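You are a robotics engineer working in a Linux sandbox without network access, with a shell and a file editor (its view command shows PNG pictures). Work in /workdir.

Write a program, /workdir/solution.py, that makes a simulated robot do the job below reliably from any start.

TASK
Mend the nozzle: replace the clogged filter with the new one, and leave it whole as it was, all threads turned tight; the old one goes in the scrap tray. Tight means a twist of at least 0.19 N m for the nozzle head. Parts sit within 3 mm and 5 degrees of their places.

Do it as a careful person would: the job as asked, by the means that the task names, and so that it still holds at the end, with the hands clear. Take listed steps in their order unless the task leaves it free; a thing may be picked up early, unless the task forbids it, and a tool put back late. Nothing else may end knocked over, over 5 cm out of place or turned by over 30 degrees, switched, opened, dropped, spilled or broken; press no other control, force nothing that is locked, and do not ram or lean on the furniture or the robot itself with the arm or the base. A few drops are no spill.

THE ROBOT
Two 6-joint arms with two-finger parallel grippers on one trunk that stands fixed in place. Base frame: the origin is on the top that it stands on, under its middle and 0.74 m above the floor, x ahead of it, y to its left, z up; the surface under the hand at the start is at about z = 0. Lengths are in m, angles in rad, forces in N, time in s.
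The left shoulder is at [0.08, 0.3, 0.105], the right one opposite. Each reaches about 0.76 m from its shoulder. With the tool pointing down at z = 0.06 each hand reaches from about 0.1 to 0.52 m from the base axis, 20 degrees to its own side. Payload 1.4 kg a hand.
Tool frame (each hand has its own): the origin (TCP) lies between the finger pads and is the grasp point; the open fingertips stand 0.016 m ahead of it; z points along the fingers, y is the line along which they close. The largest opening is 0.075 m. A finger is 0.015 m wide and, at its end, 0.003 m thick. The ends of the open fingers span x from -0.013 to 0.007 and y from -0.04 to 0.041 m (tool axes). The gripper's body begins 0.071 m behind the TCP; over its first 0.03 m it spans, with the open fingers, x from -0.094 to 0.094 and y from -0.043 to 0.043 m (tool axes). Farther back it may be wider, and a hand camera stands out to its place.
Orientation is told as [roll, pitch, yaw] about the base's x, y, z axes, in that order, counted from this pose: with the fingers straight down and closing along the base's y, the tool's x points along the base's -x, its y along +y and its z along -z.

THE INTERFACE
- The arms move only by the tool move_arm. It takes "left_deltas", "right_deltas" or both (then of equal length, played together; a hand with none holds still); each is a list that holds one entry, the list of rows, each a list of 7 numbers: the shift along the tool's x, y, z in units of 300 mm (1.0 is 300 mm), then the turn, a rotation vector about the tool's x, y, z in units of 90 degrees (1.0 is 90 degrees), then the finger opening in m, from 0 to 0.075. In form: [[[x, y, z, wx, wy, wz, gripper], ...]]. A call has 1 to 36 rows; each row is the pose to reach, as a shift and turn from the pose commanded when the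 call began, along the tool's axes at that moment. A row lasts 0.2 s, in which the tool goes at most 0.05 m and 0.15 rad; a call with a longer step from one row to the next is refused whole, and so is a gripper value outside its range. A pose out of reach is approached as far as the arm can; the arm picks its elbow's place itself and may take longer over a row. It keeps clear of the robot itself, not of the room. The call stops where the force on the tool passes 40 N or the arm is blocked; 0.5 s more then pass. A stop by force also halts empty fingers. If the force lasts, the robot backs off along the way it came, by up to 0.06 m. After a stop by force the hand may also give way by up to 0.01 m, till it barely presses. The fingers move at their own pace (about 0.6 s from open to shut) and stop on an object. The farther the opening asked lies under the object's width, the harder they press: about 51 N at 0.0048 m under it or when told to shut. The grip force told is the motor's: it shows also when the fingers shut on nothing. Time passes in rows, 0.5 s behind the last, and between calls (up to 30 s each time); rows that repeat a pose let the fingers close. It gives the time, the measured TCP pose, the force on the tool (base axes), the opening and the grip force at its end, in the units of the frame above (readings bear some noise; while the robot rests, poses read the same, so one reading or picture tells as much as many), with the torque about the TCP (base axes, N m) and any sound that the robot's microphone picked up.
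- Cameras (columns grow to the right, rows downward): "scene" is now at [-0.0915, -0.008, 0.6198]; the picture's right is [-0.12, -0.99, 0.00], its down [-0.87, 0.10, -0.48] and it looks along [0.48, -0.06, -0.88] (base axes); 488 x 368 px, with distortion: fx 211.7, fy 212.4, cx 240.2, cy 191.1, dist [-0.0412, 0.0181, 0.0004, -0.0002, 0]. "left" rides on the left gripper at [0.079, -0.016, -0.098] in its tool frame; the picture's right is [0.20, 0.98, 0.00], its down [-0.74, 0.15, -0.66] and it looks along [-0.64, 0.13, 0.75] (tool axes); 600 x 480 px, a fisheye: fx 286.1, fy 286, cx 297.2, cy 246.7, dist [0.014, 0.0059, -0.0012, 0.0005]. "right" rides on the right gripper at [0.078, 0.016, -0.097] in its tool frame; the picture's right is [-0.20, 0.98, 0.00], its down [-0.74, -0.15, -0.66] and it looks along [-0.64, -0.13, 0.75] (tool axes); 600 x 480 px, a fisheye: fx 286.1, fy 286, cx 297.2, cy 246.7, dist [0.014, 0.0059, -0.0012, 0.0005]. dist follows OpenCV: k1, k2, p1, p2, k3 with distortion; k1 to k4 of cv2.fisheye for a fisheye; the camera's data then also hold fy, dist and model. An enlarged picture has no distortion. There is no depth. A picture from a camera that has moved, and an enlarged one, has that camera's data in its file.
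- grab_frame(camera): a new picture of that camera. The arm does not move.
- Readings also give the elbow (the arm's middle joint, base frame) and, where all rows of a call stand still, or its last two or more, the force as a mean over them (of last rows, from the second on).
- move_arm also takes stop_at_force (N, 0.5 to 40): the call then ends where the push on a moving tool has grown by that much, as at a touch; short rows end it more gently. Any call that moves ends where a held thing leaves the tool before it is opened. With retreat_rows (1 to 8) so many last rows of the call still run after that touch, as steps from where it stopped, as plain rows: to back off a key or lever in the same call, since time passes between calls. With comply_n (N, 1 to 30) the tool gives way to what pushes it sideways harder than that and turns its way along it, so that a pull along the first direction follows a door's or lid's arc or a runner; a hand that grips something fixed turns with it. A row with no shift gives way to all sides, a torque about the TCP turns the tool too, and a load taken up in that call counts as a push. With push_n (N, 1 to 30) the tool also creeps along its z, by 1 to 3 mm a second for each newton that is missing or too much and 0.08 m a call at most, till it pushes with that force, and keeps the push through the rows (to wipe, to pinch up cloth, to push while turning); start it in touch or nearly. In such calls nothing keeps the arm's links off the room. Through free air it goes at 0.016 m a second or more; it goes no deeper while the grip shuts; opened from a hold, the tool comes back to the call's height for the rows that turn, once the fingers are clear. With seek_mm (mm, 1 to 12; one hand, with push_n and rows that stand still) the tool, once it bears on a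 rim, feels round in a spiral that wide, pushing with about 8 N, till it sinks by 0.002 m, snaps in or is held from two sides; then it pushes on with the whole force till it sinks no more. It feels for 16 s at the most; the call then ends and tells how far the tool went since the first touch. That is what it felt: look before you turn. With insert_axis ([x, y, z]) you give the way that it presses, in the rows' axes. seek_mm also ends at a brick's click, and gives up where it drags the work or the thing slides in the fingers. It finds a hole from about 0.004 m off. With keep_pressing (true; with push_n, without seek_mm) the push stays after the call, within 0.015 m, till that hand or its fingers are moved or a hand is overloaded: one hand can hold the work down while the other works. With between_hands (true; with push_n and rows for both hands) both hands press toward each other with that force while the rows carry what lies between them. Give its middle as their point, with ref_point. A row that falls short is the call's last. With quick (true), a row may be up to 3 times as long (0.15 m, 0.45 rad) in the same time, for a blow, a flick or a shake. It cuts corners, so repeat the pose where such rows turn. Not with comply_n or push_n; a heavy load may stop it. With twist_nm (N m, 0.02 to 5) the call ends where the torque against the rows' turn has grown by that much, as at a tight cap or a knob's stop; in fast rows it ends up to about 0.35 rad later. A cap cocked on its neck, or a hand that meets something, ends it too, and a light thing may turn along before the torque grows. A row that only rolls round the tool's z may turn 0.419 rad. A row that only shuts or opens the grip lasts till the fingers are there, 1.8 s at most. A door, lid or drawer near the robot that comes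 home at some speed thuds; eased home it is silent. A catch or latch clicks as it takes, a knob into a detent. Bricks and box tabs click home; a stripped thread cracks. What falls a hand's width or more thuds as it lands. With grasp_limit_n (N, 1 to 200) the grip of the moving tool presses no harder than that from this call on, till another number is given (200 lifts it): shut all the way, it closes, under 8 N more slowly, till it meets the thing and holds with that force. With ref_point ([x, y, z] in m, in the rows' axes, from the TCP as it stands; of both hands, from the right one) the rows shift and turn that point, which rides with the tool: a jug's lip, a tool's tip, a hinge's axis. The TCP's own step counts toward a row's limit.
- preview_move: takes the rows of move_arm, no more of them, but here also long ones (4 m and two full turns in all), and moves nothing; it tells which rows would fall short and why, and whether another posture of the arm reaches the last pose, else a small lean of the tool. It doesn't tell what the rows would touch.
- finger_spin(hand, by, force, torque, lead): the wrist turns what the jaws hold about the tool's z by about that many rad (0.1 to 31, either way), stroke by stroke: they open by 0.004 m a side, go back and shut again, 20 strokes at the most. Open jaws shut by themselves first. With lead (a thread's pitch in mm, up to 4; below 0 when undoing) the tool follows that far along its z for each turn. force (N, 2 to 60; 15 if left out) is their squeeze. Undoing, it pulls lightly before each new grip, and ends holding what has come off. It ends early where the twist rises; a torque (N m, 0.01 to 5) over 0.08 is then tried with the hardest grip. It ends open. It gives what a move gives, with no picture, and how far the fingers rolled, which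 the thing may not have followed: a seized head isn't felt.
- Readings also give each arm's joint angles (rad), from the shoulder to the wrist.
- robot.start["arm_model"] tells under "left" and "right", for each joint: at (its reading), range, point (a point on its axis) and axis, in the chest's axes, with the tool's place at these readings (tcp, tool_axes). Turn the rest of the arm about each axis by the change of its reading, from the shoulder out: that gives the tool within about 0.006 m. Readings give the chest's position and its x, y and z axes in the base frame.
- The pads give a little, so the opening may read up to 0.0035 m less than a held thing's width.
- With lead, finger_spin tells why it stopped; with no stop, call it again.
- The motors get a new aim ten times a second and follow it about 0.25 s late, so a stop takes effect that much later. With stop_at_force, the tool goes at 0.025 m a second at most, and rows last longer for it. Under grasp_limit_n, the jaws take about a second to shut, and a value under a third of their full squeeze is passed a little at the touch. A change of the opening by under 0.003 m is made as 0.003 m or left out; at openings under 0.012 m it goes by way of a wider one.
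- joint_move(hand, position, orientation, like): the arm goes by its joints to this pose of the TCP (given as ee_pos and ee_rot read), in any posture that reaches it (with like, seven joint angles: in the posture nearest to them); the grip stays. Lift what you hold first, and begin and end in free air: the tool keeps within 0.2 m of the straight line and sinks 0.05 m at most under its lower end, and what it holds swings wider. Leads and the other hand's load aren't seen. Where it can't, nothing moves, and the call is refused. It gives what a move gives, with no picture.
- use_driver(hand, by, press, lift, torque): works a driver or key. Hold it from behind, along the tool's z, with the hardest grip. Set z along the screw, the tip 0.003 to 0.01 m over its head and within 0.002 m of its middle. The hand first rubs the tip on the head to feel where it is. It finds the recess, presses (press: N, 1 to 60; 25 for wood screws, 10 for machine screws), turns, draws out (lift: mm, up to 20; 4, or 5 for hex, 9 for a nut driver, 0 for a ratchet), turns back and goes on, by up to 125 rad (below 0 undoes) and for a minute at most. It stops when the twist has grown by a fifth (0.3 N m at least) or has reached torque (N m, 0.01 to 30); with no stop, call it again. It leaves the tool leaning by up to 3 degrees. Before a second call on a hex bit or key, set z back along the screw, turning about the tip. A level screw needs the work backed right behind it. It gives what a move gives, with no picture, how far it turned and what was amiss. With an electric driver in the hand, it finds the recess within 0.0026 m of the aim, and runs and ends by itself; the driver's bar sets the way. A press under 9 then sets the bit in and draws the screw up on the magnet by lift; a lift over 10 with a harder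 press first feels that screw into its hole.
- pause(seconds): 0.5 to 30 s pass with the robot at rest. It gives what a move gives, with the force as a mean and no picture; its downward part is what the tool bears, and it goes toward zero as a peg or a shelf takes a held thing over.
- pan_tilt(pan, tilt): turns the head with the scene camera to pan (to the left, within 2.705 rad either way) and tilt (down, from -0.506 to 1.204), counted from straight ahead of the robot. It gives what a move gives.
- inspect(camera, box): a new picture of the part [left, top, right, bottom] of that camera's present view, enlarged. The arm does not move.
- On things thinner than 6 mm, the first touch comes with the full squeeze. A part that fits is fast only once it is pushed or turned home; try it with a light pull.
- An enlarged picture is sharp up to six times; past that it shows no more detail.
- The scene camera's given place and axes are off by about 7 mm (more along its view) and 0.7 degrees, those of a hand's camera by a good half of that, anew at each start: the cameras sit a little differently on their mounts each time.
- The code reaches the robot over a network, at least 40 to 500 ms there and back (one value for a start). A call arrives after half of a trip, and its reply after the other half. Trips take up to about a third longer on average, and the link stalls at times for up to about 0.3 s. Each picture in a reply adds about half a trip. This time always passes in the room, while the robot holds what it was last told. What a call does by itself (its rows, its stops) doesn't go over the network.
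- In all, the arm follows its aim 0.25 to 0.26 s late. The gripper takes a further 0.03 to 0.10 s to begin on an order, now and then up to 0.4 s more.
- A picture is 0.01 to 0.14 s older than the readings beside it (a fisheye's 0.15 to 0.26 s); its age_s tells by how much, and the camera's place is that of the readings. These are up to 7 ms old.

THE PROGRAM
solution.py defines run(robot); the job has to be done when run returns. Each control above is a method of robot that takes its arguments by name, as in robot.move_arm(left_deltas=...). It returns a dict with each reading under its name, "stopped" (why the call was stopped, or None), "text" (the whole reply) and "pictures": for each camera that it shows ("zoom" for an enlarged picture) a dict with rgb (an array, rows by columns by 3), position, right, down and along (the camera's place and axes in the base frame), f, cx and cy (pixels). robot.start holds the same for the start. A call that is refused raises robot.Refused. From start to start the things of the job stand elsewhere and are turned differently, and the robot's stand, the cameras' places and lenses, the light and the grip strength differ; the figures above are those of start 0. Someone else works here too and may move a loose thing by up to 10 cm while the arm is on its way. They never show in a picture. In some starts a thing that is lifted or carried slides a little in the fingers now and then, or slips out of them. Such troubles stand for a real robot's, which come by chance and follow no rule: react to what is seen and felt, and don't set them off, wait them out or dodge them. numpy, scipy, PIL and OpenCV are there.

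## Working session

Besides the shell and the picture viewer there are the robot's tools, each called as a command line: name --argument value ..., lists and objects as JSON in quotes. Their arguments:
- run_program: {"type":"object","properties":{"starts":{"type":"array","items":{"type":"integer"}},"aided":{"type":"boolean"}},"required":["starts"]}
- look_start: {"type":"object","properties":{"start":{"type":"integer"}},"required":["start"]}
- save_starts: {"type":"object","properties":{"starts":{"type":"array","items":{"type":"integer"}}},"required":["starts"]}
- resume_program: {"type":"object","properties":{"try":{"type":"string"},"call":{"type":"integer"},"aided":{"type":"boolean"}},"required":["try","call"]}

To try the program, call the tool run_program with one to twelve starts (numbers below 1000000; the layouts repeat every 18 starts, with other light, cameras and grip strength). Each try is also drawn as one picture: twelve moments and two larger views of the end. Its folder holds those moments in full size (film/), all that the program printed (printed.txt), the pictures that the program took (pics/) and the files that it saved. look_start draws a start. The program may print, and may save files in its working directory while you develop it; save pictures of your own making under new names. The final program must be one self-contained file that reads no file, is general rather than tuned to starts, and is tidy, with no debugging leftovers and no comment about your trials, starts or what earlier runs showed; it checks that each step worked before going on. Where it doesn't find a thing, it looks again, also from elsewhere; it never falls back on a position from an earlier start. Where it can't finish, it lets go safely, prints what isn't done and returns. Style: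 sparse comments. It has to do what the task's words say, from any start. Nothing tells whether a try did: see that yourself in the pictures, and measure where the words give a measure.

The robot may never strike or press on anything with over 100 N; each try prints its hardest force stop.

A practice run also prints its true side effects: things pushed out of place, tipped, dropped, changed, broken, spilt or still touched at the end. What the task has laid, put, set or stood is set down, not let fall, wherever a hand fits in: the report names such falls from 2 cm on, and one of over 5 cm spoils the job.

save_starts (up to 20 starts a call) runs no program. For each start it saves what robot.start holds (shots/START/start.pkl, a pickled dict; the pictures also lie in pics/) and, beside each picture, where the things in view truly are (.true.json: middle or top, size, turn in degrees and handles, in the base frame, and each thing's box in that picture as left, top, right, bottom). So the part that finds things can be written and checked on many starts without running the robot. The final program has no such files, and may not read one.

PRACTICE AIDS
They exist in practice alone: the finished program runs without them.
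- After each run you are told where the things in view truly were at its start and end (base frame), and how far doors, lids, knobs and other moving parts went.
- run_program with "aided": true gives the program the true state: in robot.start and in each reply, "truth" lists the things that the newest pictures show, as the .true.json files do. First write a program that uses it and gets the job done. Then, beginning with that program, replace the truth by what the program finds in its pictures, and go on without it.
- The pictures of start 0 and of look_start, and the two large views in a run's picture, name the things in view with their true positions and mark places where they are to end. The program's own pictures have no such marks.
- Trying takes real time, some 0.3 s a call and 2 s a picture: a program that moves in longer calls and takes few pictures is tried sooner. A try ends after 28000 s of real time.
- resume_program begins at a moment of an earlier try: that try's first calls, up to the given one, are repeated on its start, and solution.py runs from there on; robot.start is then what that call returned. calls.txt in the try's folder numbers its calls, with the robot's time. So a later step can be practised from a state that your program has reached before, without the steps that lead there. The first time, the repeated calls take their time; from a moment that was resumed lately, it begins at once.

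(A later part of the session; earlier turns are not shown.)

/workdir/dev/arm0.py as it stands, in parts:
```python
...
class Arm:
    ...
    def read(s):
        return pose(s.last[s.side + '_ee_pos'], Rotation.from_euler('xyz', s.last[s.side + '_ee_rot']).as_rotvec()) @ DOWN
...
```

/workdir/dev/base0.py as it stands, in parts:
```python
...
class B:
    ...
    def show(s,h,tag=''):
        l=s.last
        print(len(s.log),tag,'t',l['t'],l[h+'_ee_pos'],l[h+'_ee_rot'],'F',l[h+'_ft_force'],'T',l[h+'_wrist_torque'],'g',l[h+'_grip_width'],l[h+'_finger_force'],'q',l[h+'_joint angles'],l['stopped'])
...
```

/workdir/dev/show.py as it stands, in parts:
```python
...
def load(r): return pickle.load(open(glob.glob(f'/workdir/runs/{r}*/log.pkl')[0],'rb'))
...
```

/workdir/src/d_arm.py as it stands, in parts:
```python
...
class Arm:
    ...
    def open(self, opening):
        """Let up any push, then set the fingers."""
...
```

```bash
cd /workdir; cp solution.py old/solution_032.py; cat dev/twist.py; ls runs/032_start79 runs/032_start79/pics | head -20; ls runs/032_start79/pics | wc -l; sed -n 1,4p runs/032_start79/calls.txt
```

```text
exec(open('/workdir/dev/show.py').read().split("if __name__")[0])
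for r in sys.argv[1:]:
    D=load(r); o=[]
    for e in D['log']:
        if 'screw_in' in e['stack'] and 'regrip' not in e['stack']:
            rp=e['reply']; st=[k for k in rp if k.startswith('stopped in')]
            o.append(('|' if 'twist_nm' in e['args'] else '')+f"{rp['left_wrist_torque'][2]*100:.0f}"+(f"S{st[0].split()[3]}" if st else ''))
    print(r,' '.join(o))
runs/032_start79:
calls.txt
film
film.png
pics
printed.txt
solution.py

runs/032_start79/pics:
000_left.json
000_left.png
000_right.json
000_right.png
000_scene.json
000_scene.png
005_scene.json
005_scene.png
006_zoom.json
006_zoom.png
007_zoom.json
202
1 3.4 s move_arm
2 6.6 s move_arm
3 7.9 s pan_tilt
4 8.0 s grab_frame
```

View /workdir/runs/032_start79/film.png

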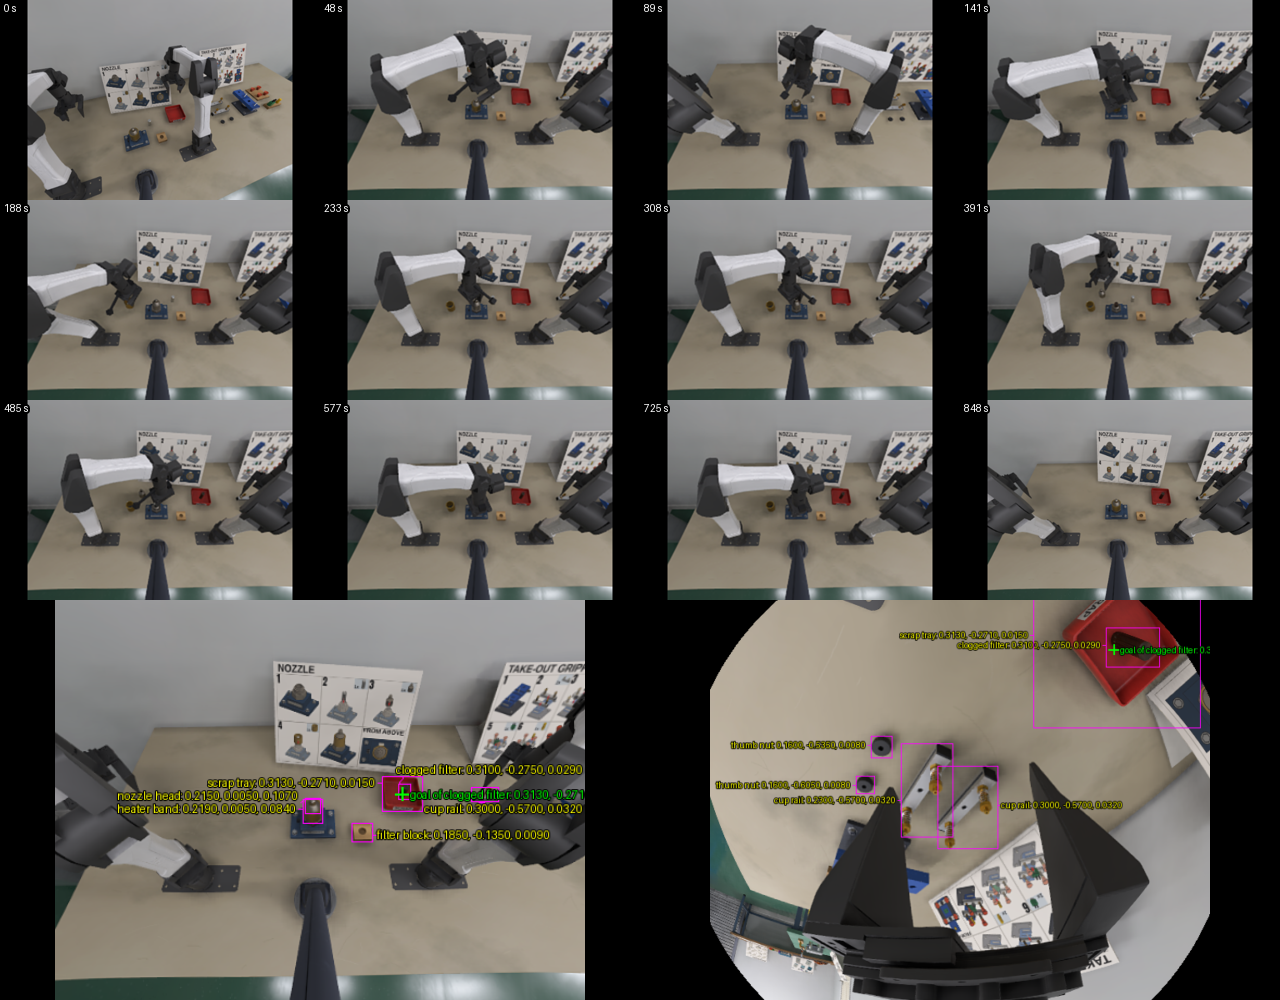

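```bash
cd /workdir; export OMP_NUM_THREADS=1; cat > /tmp/a.py <<'E'
exec(open('/workdir/dev/show.py').read().split("if __name__")[0])
for p in sorted(glob.glob('/workdir/runs/02[1-9]*/log.pkl')):
    r=p.split('/')[-2]; D=load(r); S=[s for s in D['steps'] if s['name']=='tighten']
    if not S: continue
    s=S[-1]; L=D['log'][s['n0']:s['n1']]
    tw=[e for e in L if 'screw_in' in e['stack'] and 'regrip' not in e['stack']]
    if not tw: continue
    ys=[(e['n'],t['yaw'],t['centre'][2]) for e in D['log'] for t in (e['reply'].get('truth') or []) if t['name']=='nozzle head' and 'centre' in t]
    pre=[y for y in ys if y[0]<=s['n0']]; post=[y for y in ys if y[0]>=tw[-1]['n']]
    run=np.median([.1]+[e['reply']['left_wrist_torque'][2] for e in tw if 'twist_nm' in e['args'] and not e['reply']['stopped']])
    print(r[2:],'pre',pre[-1][1:] if pre else None,'post',post[-1][1] if post else None,'run %.2f'%run,'strokes',sum('twist_nm' in e['args'] for e in tw),' '.join(('|' if 'twist_nm' in e['args'] else '')+f"{e['reply']['left_wrist_torque'][2]*100:.0f}" for e in tw[-11:]))
E
python /tmp/a.py
```

```text
1_start19 pre (-47.0, 0.113) post -47.0 run 0.10 strokes 9 10 13 19 |-9 10 12 10 |-10 19 36 71
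1_start20 pre (-34.0, 0.113) post -35.0 run 0.10 strokes 8 |9 13 10 3 |11 8 16 17 |53 54 53
1_start21 pre (-30.0, 0.113) post -31.0 run 0.08 strokes 15 |4 11 13 10 |4 10 9 9 |111 51 39
1_start22 pre (-117.0, 0.113) post -117.0 run 0.12 strokes 8 |11 6 12 13 |8 7 11 15 |95 56 101
1_start23 pre (-20.0, 0.113) post -20.0 run 0.10 strokes 8 8 13 |10 8 9 3 |89 41 32 36 60
1_start24 pre (60.0, 0.113) post 59.0 run 0.10 strokes 10 |-9 8 12 11 |-5 7 14 10 |72 21 65
1_start25 pre (9.0, 0.113) post 9.0 run 0.10 strokes 10 |7 12 15 15 |13 12 9 11 |-10 41 40
1_start26 pre (-34.0, 0.113) post -34.0 run 0.11 strokes 10 6 13 |11 10 12 8 |34 35 39 39 58
1_start27 pre (-44.0, 0.113) post -42.0 run 0.11 strokes 9 9 |-11 18 21 17 24 28 29 33 36 44
1_start30 pre (-30.0, 0.113) post -31.0 run 0.08 strokes 8 |11 11 10 9 |4 13 11 8 |-1 58 69
1_start47 pre (-34.0, 0.113) post -32.0 run 0.08 strokes 10 |7 7 7 13 |6 12 11 6 |-20 38 44
2_start31 pre (-30.0, 0.113) post -29.0 run 0.10 strokes 8 |-7 15 10 10 |-12 31 24 16 13 36 46
2_start33 pre (-30.0, 0.113) post -33.0 run 0.09 strokes 9 10 11 |-14 11 15 9 |58 12 18 41 70
3_start20 pre (-36.0, 0.113) post -36.0 run 0.08 strokes 8 |9 12 6 9 |7 14 1 18 |33 40 36
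3_start21 pre (-30.0, 0.113) post -30.0 run 0.09 strokes 18 |-8 10 10 6 |-8 6 9 9 |106 46 42
3_start33 pre (-151.0, 0.113) post -151.0 run 0.12 strokes 8 |14 15 13 12 |9 12 10 12 |54 35 53
4_start23 pre (-10.0, 0.113) post -10.0 run 0.10 strokes 8 |9 9 9 8 |5 4 16 16 |31 66 57
5_start32 pre (151.0, 0.113) post 150.0 run 0.12 strokes 8 |12 9 11 9 |10 11 7 14 |40 45 43
6_start18 pre (-105.0, 0.113) post -103.0 run 0.10 strokes 11 |9 9 12 8 |10 13 8 12 |-11 42 41
7_start48 pre (-31.0, 0.113) post -31.0 run 0.08 strokes 8 |8 9 6 12 |7 7 6 -1 |37 50 51
7_start49 pre (-52.0, 0.113) post -52.0 run 0.10 strokes 8 11 |9 14 7 10 |66 28 26 9 35 62
7_start51 pre (-32.0, 0.113) post -31.0 run 0.10 strokes 8 11 7 |-11 15 19 26 28 36 36 42 43
7_start52 pre (-166.0, 0.118) post None run 0.08 strokes 10 |8 10 5 10 |5 14 6 10 |19 43 49
7_start53 pre (-24.0, 0.113) post -27.0 run 0.10 strokes 9 |11 11 8 8 |62 39 29 23 10 41 67
7_start54 pre (-31.0, 0.113) post -32.0 run 0.11 strokes 9 |10 12 11 14 |-8 12 9 11 |22 45 46
7_start55 pre (-41.0, 0.113) post -37.0 run 0.10 strokes 10 13 6 |19 31 30 29 28 29 32 44 39
7_start56 pre (-43.0, 0.113) post -44.0 run 0.09 strokes 8 11 12 14 10 |-8 7 12 12 |29 51 59
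7_start57 pre (-20.0, 0.113) post -20.0 run 0.10 strokes 10 7 12 |-8 13 11 9 |26 35 38 35 55
7_start58 pre (-73.0, 0.113) post -73.0 run 0.09 strokes 9 |0 9 10 10 |8 8 13 8 |-24 36 41
8_start60 pre (-21.0, 0.113) post -22.0 run 0.11 strokes 8 |9 13 10 13 |9 7 6 15 |16 52 57
8_start64 pre (-18.0, 0.113) post -18.0 run 0.10 strokes 9 |10 11 11 11 |-1 7 13 9 |9 44 46
8_start66 pre (-101.0, 0.117) post None run 0.10 strokes 8 |7 7 11 12 |7 5 10 10 |28 52 65
8_start67 pre (-29.0, 0.113) post -24.0 run 0.07 strokes 7 11 15 17 25 25 31 31 41 30 38 41
8_start68 pre (-29.0, 0.113) post -30.0 run 0.11 strokes 12 |-6 6 9 10 |8 10 8 13 |42 46 45
8_start69 pre (-37.0, 0.113) post -38.0 run 0.09 strokes 8 |14 11 15 13 |64 31 31 23 22 48 69
8_start70 pre (-21.0, 0.113) post -21.0 run 0.08 strokes 8 |-3 10 9 10 |8 8 10 10 |25 45 53
8_start71 pre (-25.0, 0.113) post -26.0 run 0.10 strokes 10 12 |10 6 7 15 |66 37 33 16 28 52
9_start60 pre (-29.0, 0.113) post -30.0 run 0.11 strokes 9 |12 7 14 11 |-8 7 10 12 |51 32 77
9_start62 pre (-35.0, 0.113) post -35.0 run 0.10 strokes 13 12 |-11 7 13 14 |1 32 29 29 33 54
9_start63 pre (-31.0, 0.113) post -31.0 run 0.10 strokes 12 |-10 9 11 6 |-14 33 27 16 35 39 41
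9_start65 pre (-24.0, 0.113) post -24.0 run 0.09 strokes 12 |-11 11 5 14 |-7 7 12 7 |-17 38 44
9_start66 pre (-114.0, 0.117) post None run 0.07 strokes 8 8 |7 10 8 11 |34 24 21 8 30 54
```

```bash
cd /workdir; cat > dev/seated.py <<'E'
import sys,glob,cv2,numpy as np,re,os
rows=[]
for r in sys.argv[1:]:
    calls=[l.split() for l in open(f'/workdir/runs/{r}/calls.txt')]
    kinds=[c[3] for c in calls]
    runs=[(m.start(),m.end()) for m in re.finditer('m{35,}',''.join(k[0] for k in kinds))]
    n=runs[-1][0]      # tightening begins here
    P=[p for p in sorted(glob.glob(f'/workdir/runs/{r}/pics/*zoom.png'),key=lambda p:int(os.path.basename(p).split('_')[0])) if int(os.path.basename(p).split('_')[0])<=n]
    ims=[]
    for p in P[-34::4][:8]:
        im=cv2.resize(cv2.imread(p),(230,230),interpolation=cv2.INTER_AREA); im=np.clip(im*(140/np.median(im)),0,255).astype(np.uint8)
        cv2.putText(im,r[-2:]+':'+os.path.basename(p)[:3],(3,16),0,.55,(0,255,255),2); ims.append(im)
    rows.append(np.hstack(ims))
cv2.imwrite('/workdir/m1.png',np.vstack(rows))
E
python dev/seated.py 032_start72 032_start76 032_start77 032_start79 032_start81
```

```text
(no output)
```

View /workdir/m1.png

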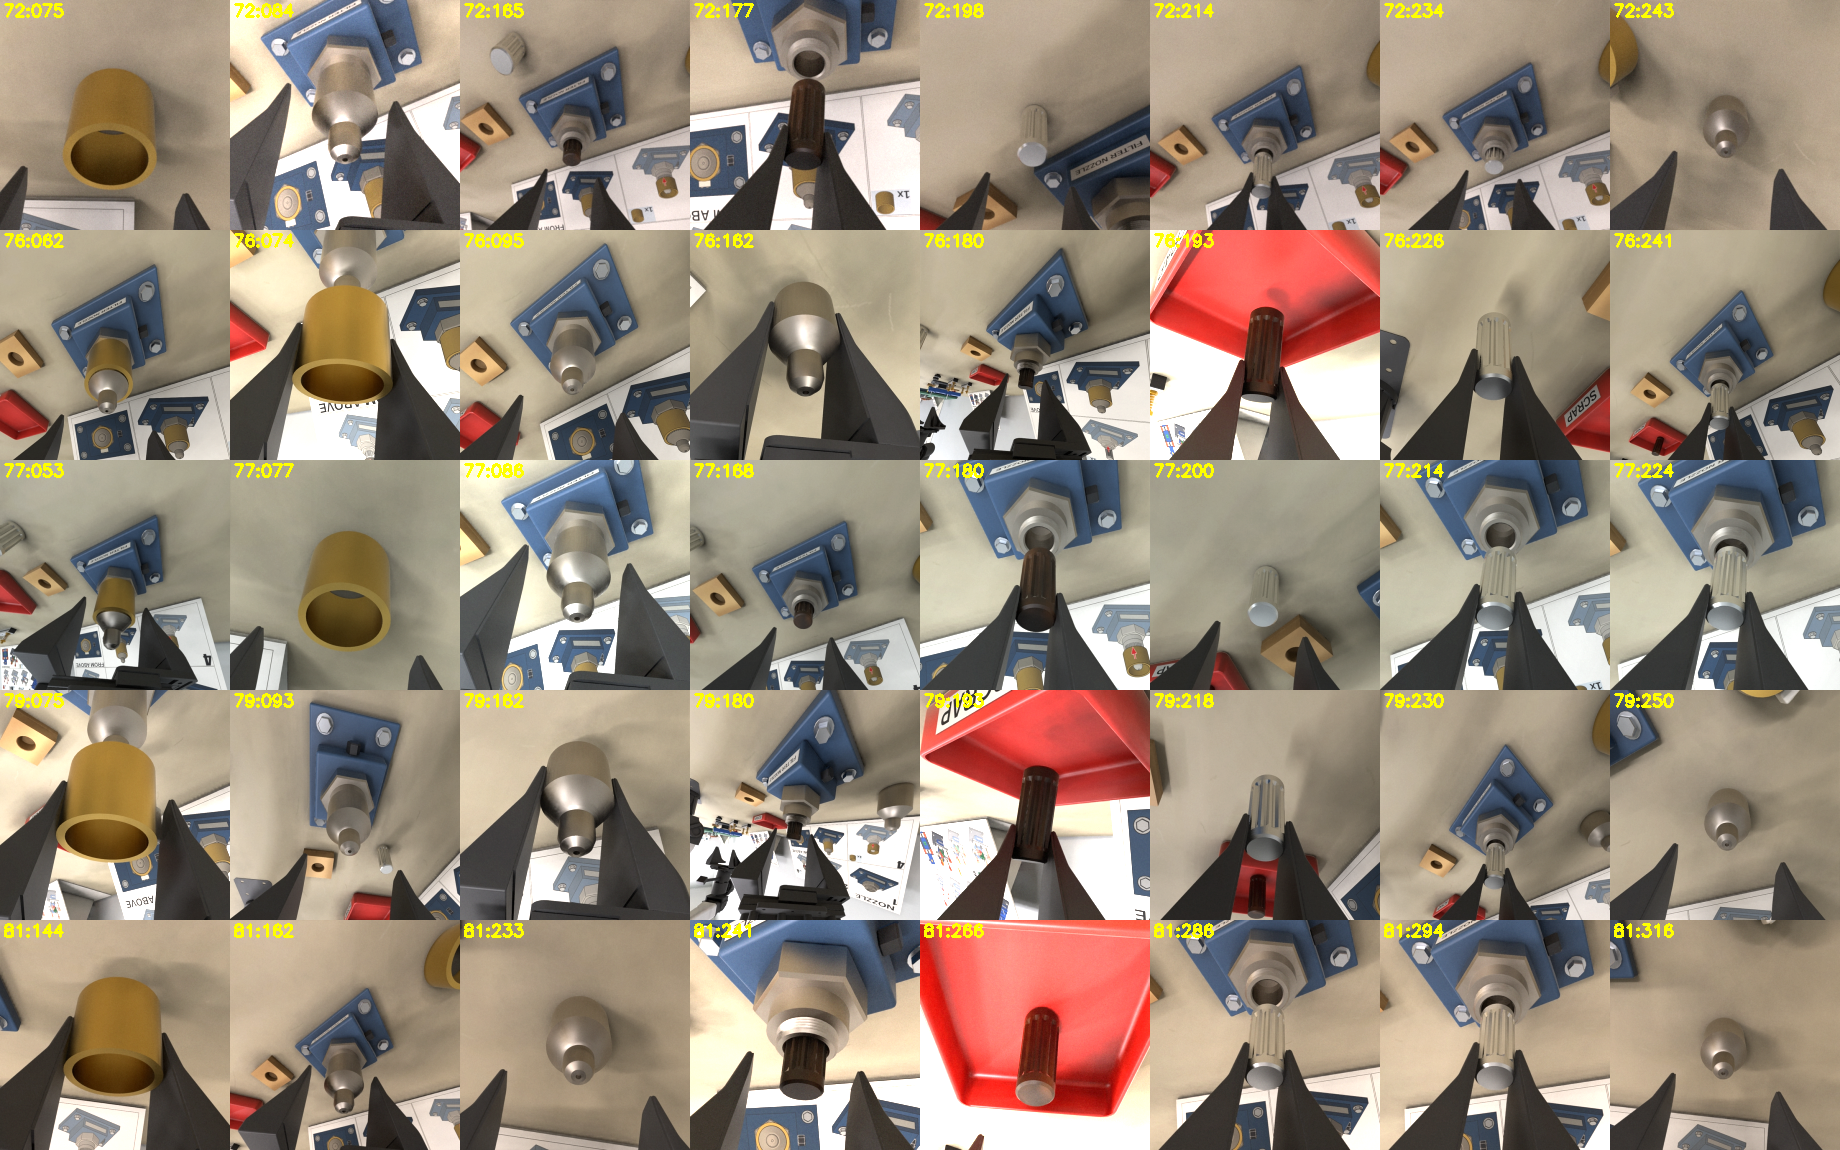

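```bash
cd /workdir; sed -i 's/P\[-34::4\]\[:8\]/P[-8:]/; s/n=runs\[-1\]\[0\] .*/n=runs[-1][0]/' dev/seated.py; python - <<'E'
s=open('/workdir/dev/seated.py').read()
s=s.replace("n=runs[-1][0]","n=[a for a,b in runs if b-a>45][-1]").replace("P[-8:]","P[-22:-6:2]")
open('/workdir/dev/seated.py','w').write(s)
E
python dev/seated.py 032_start72 032_start76 032_start77 032_start79 032_start81
```

```text
(no output)
```

View /workdir/m1.png

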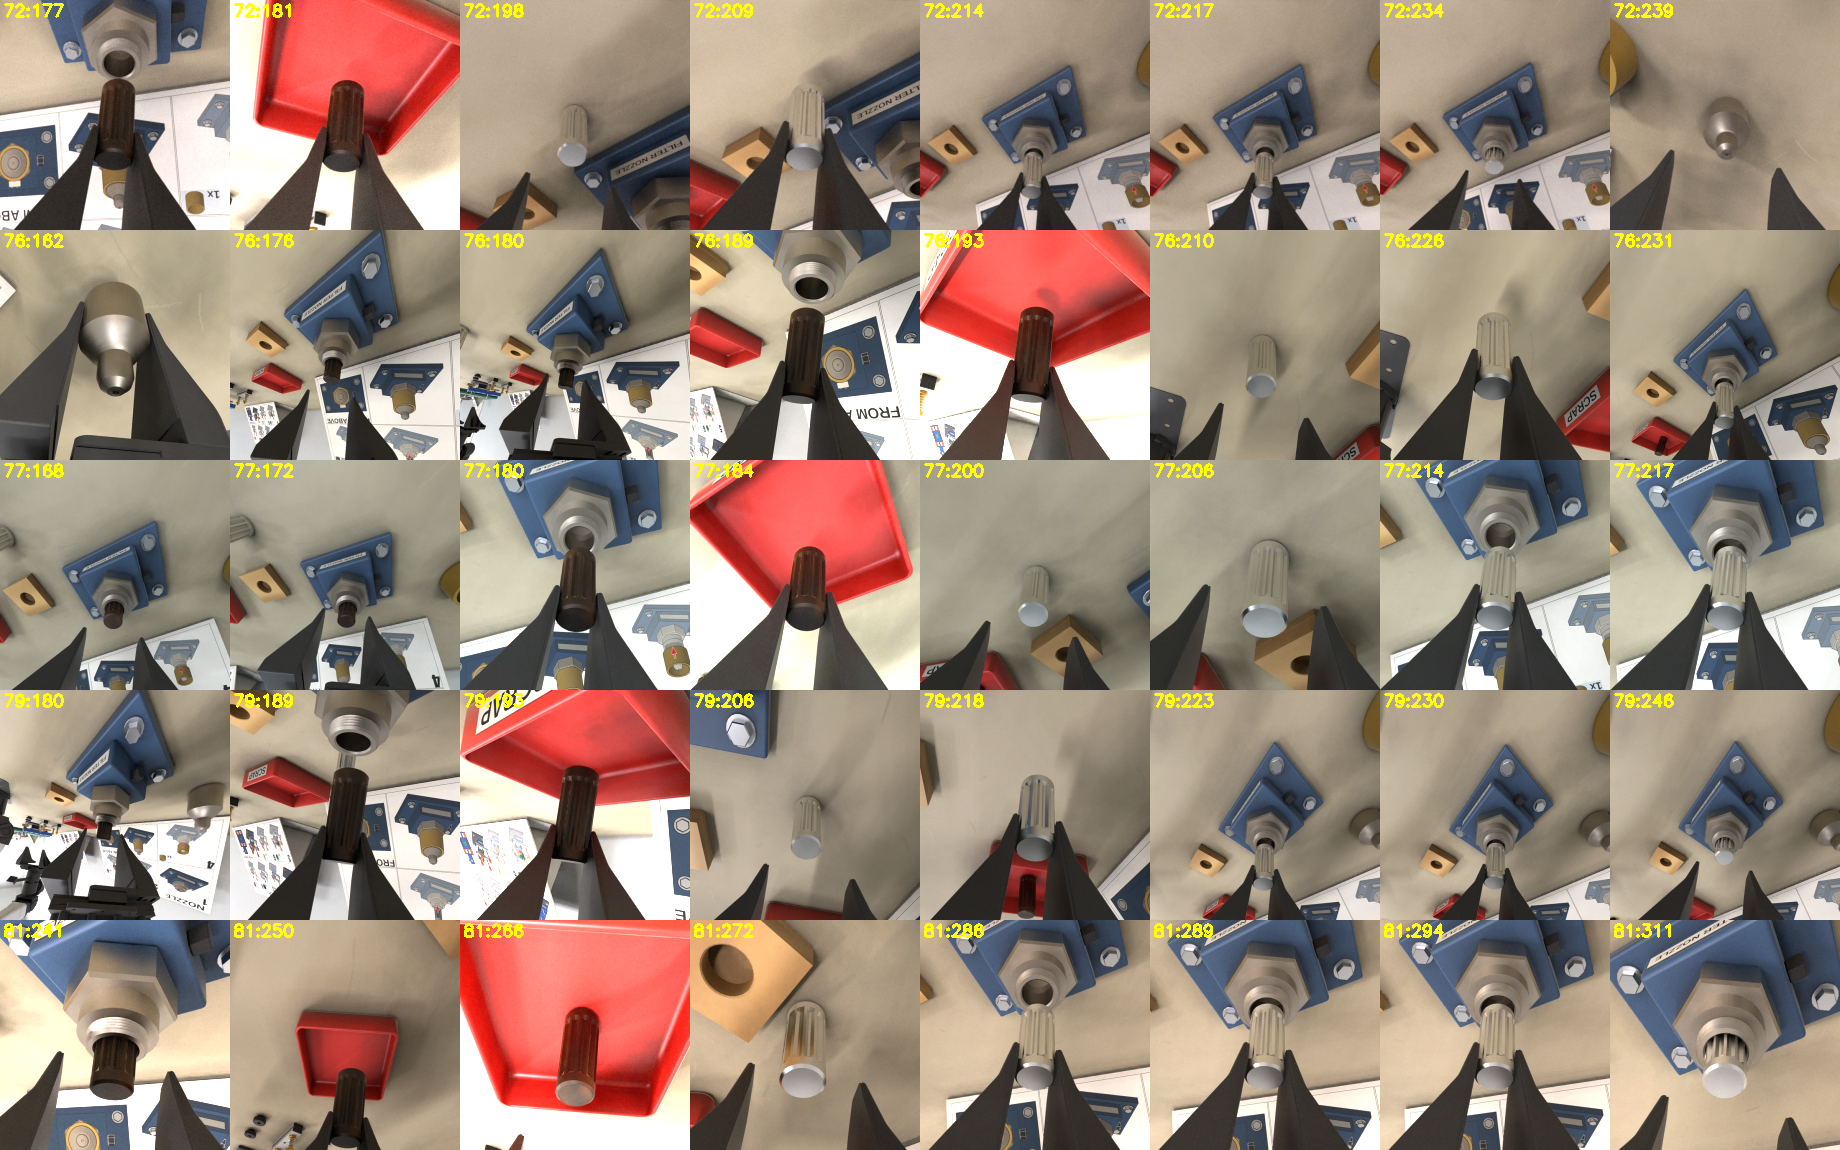

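```bash
cd /workdir; sed -i 's/P\[-22:-6:2\]/P[-6:]/' dev/seated.py; python dev/seated.py 032_start76 032_start77; ls runs/032_start76/pics | tail -2; ls runs/032_start76/film runs/032_start77/film | tr '\n' ' '; sed -n '255p;275p' runs/032_start76/calls.txt;  sed -n '240p;260p' runs/032_start77/calls.txt
```

```text
441_zoom.json
441_zoom.png
runs/032_start76/film: 00_0s.png 01_45s.png 02_87s.png 03_135s.png 04_178s.png 05_225s.png 06_298s.png 07_386s.png 08_483s.png 09_598s.png 10_741s.png 11_912s.png  runs/032_start77/film: 00_0s.png 01_47s.png 02_102s.png 03_135s.png 04_175s.png 05_225s.png 06_310s.png 07_399s.png 08_496s.png 09_621s.png 10_772s.png 11_930s.png 255 591.0 s move_arm
275 624.0 s move_arm
240 573.7 s move_arm
260 607.4 s move_arm
```

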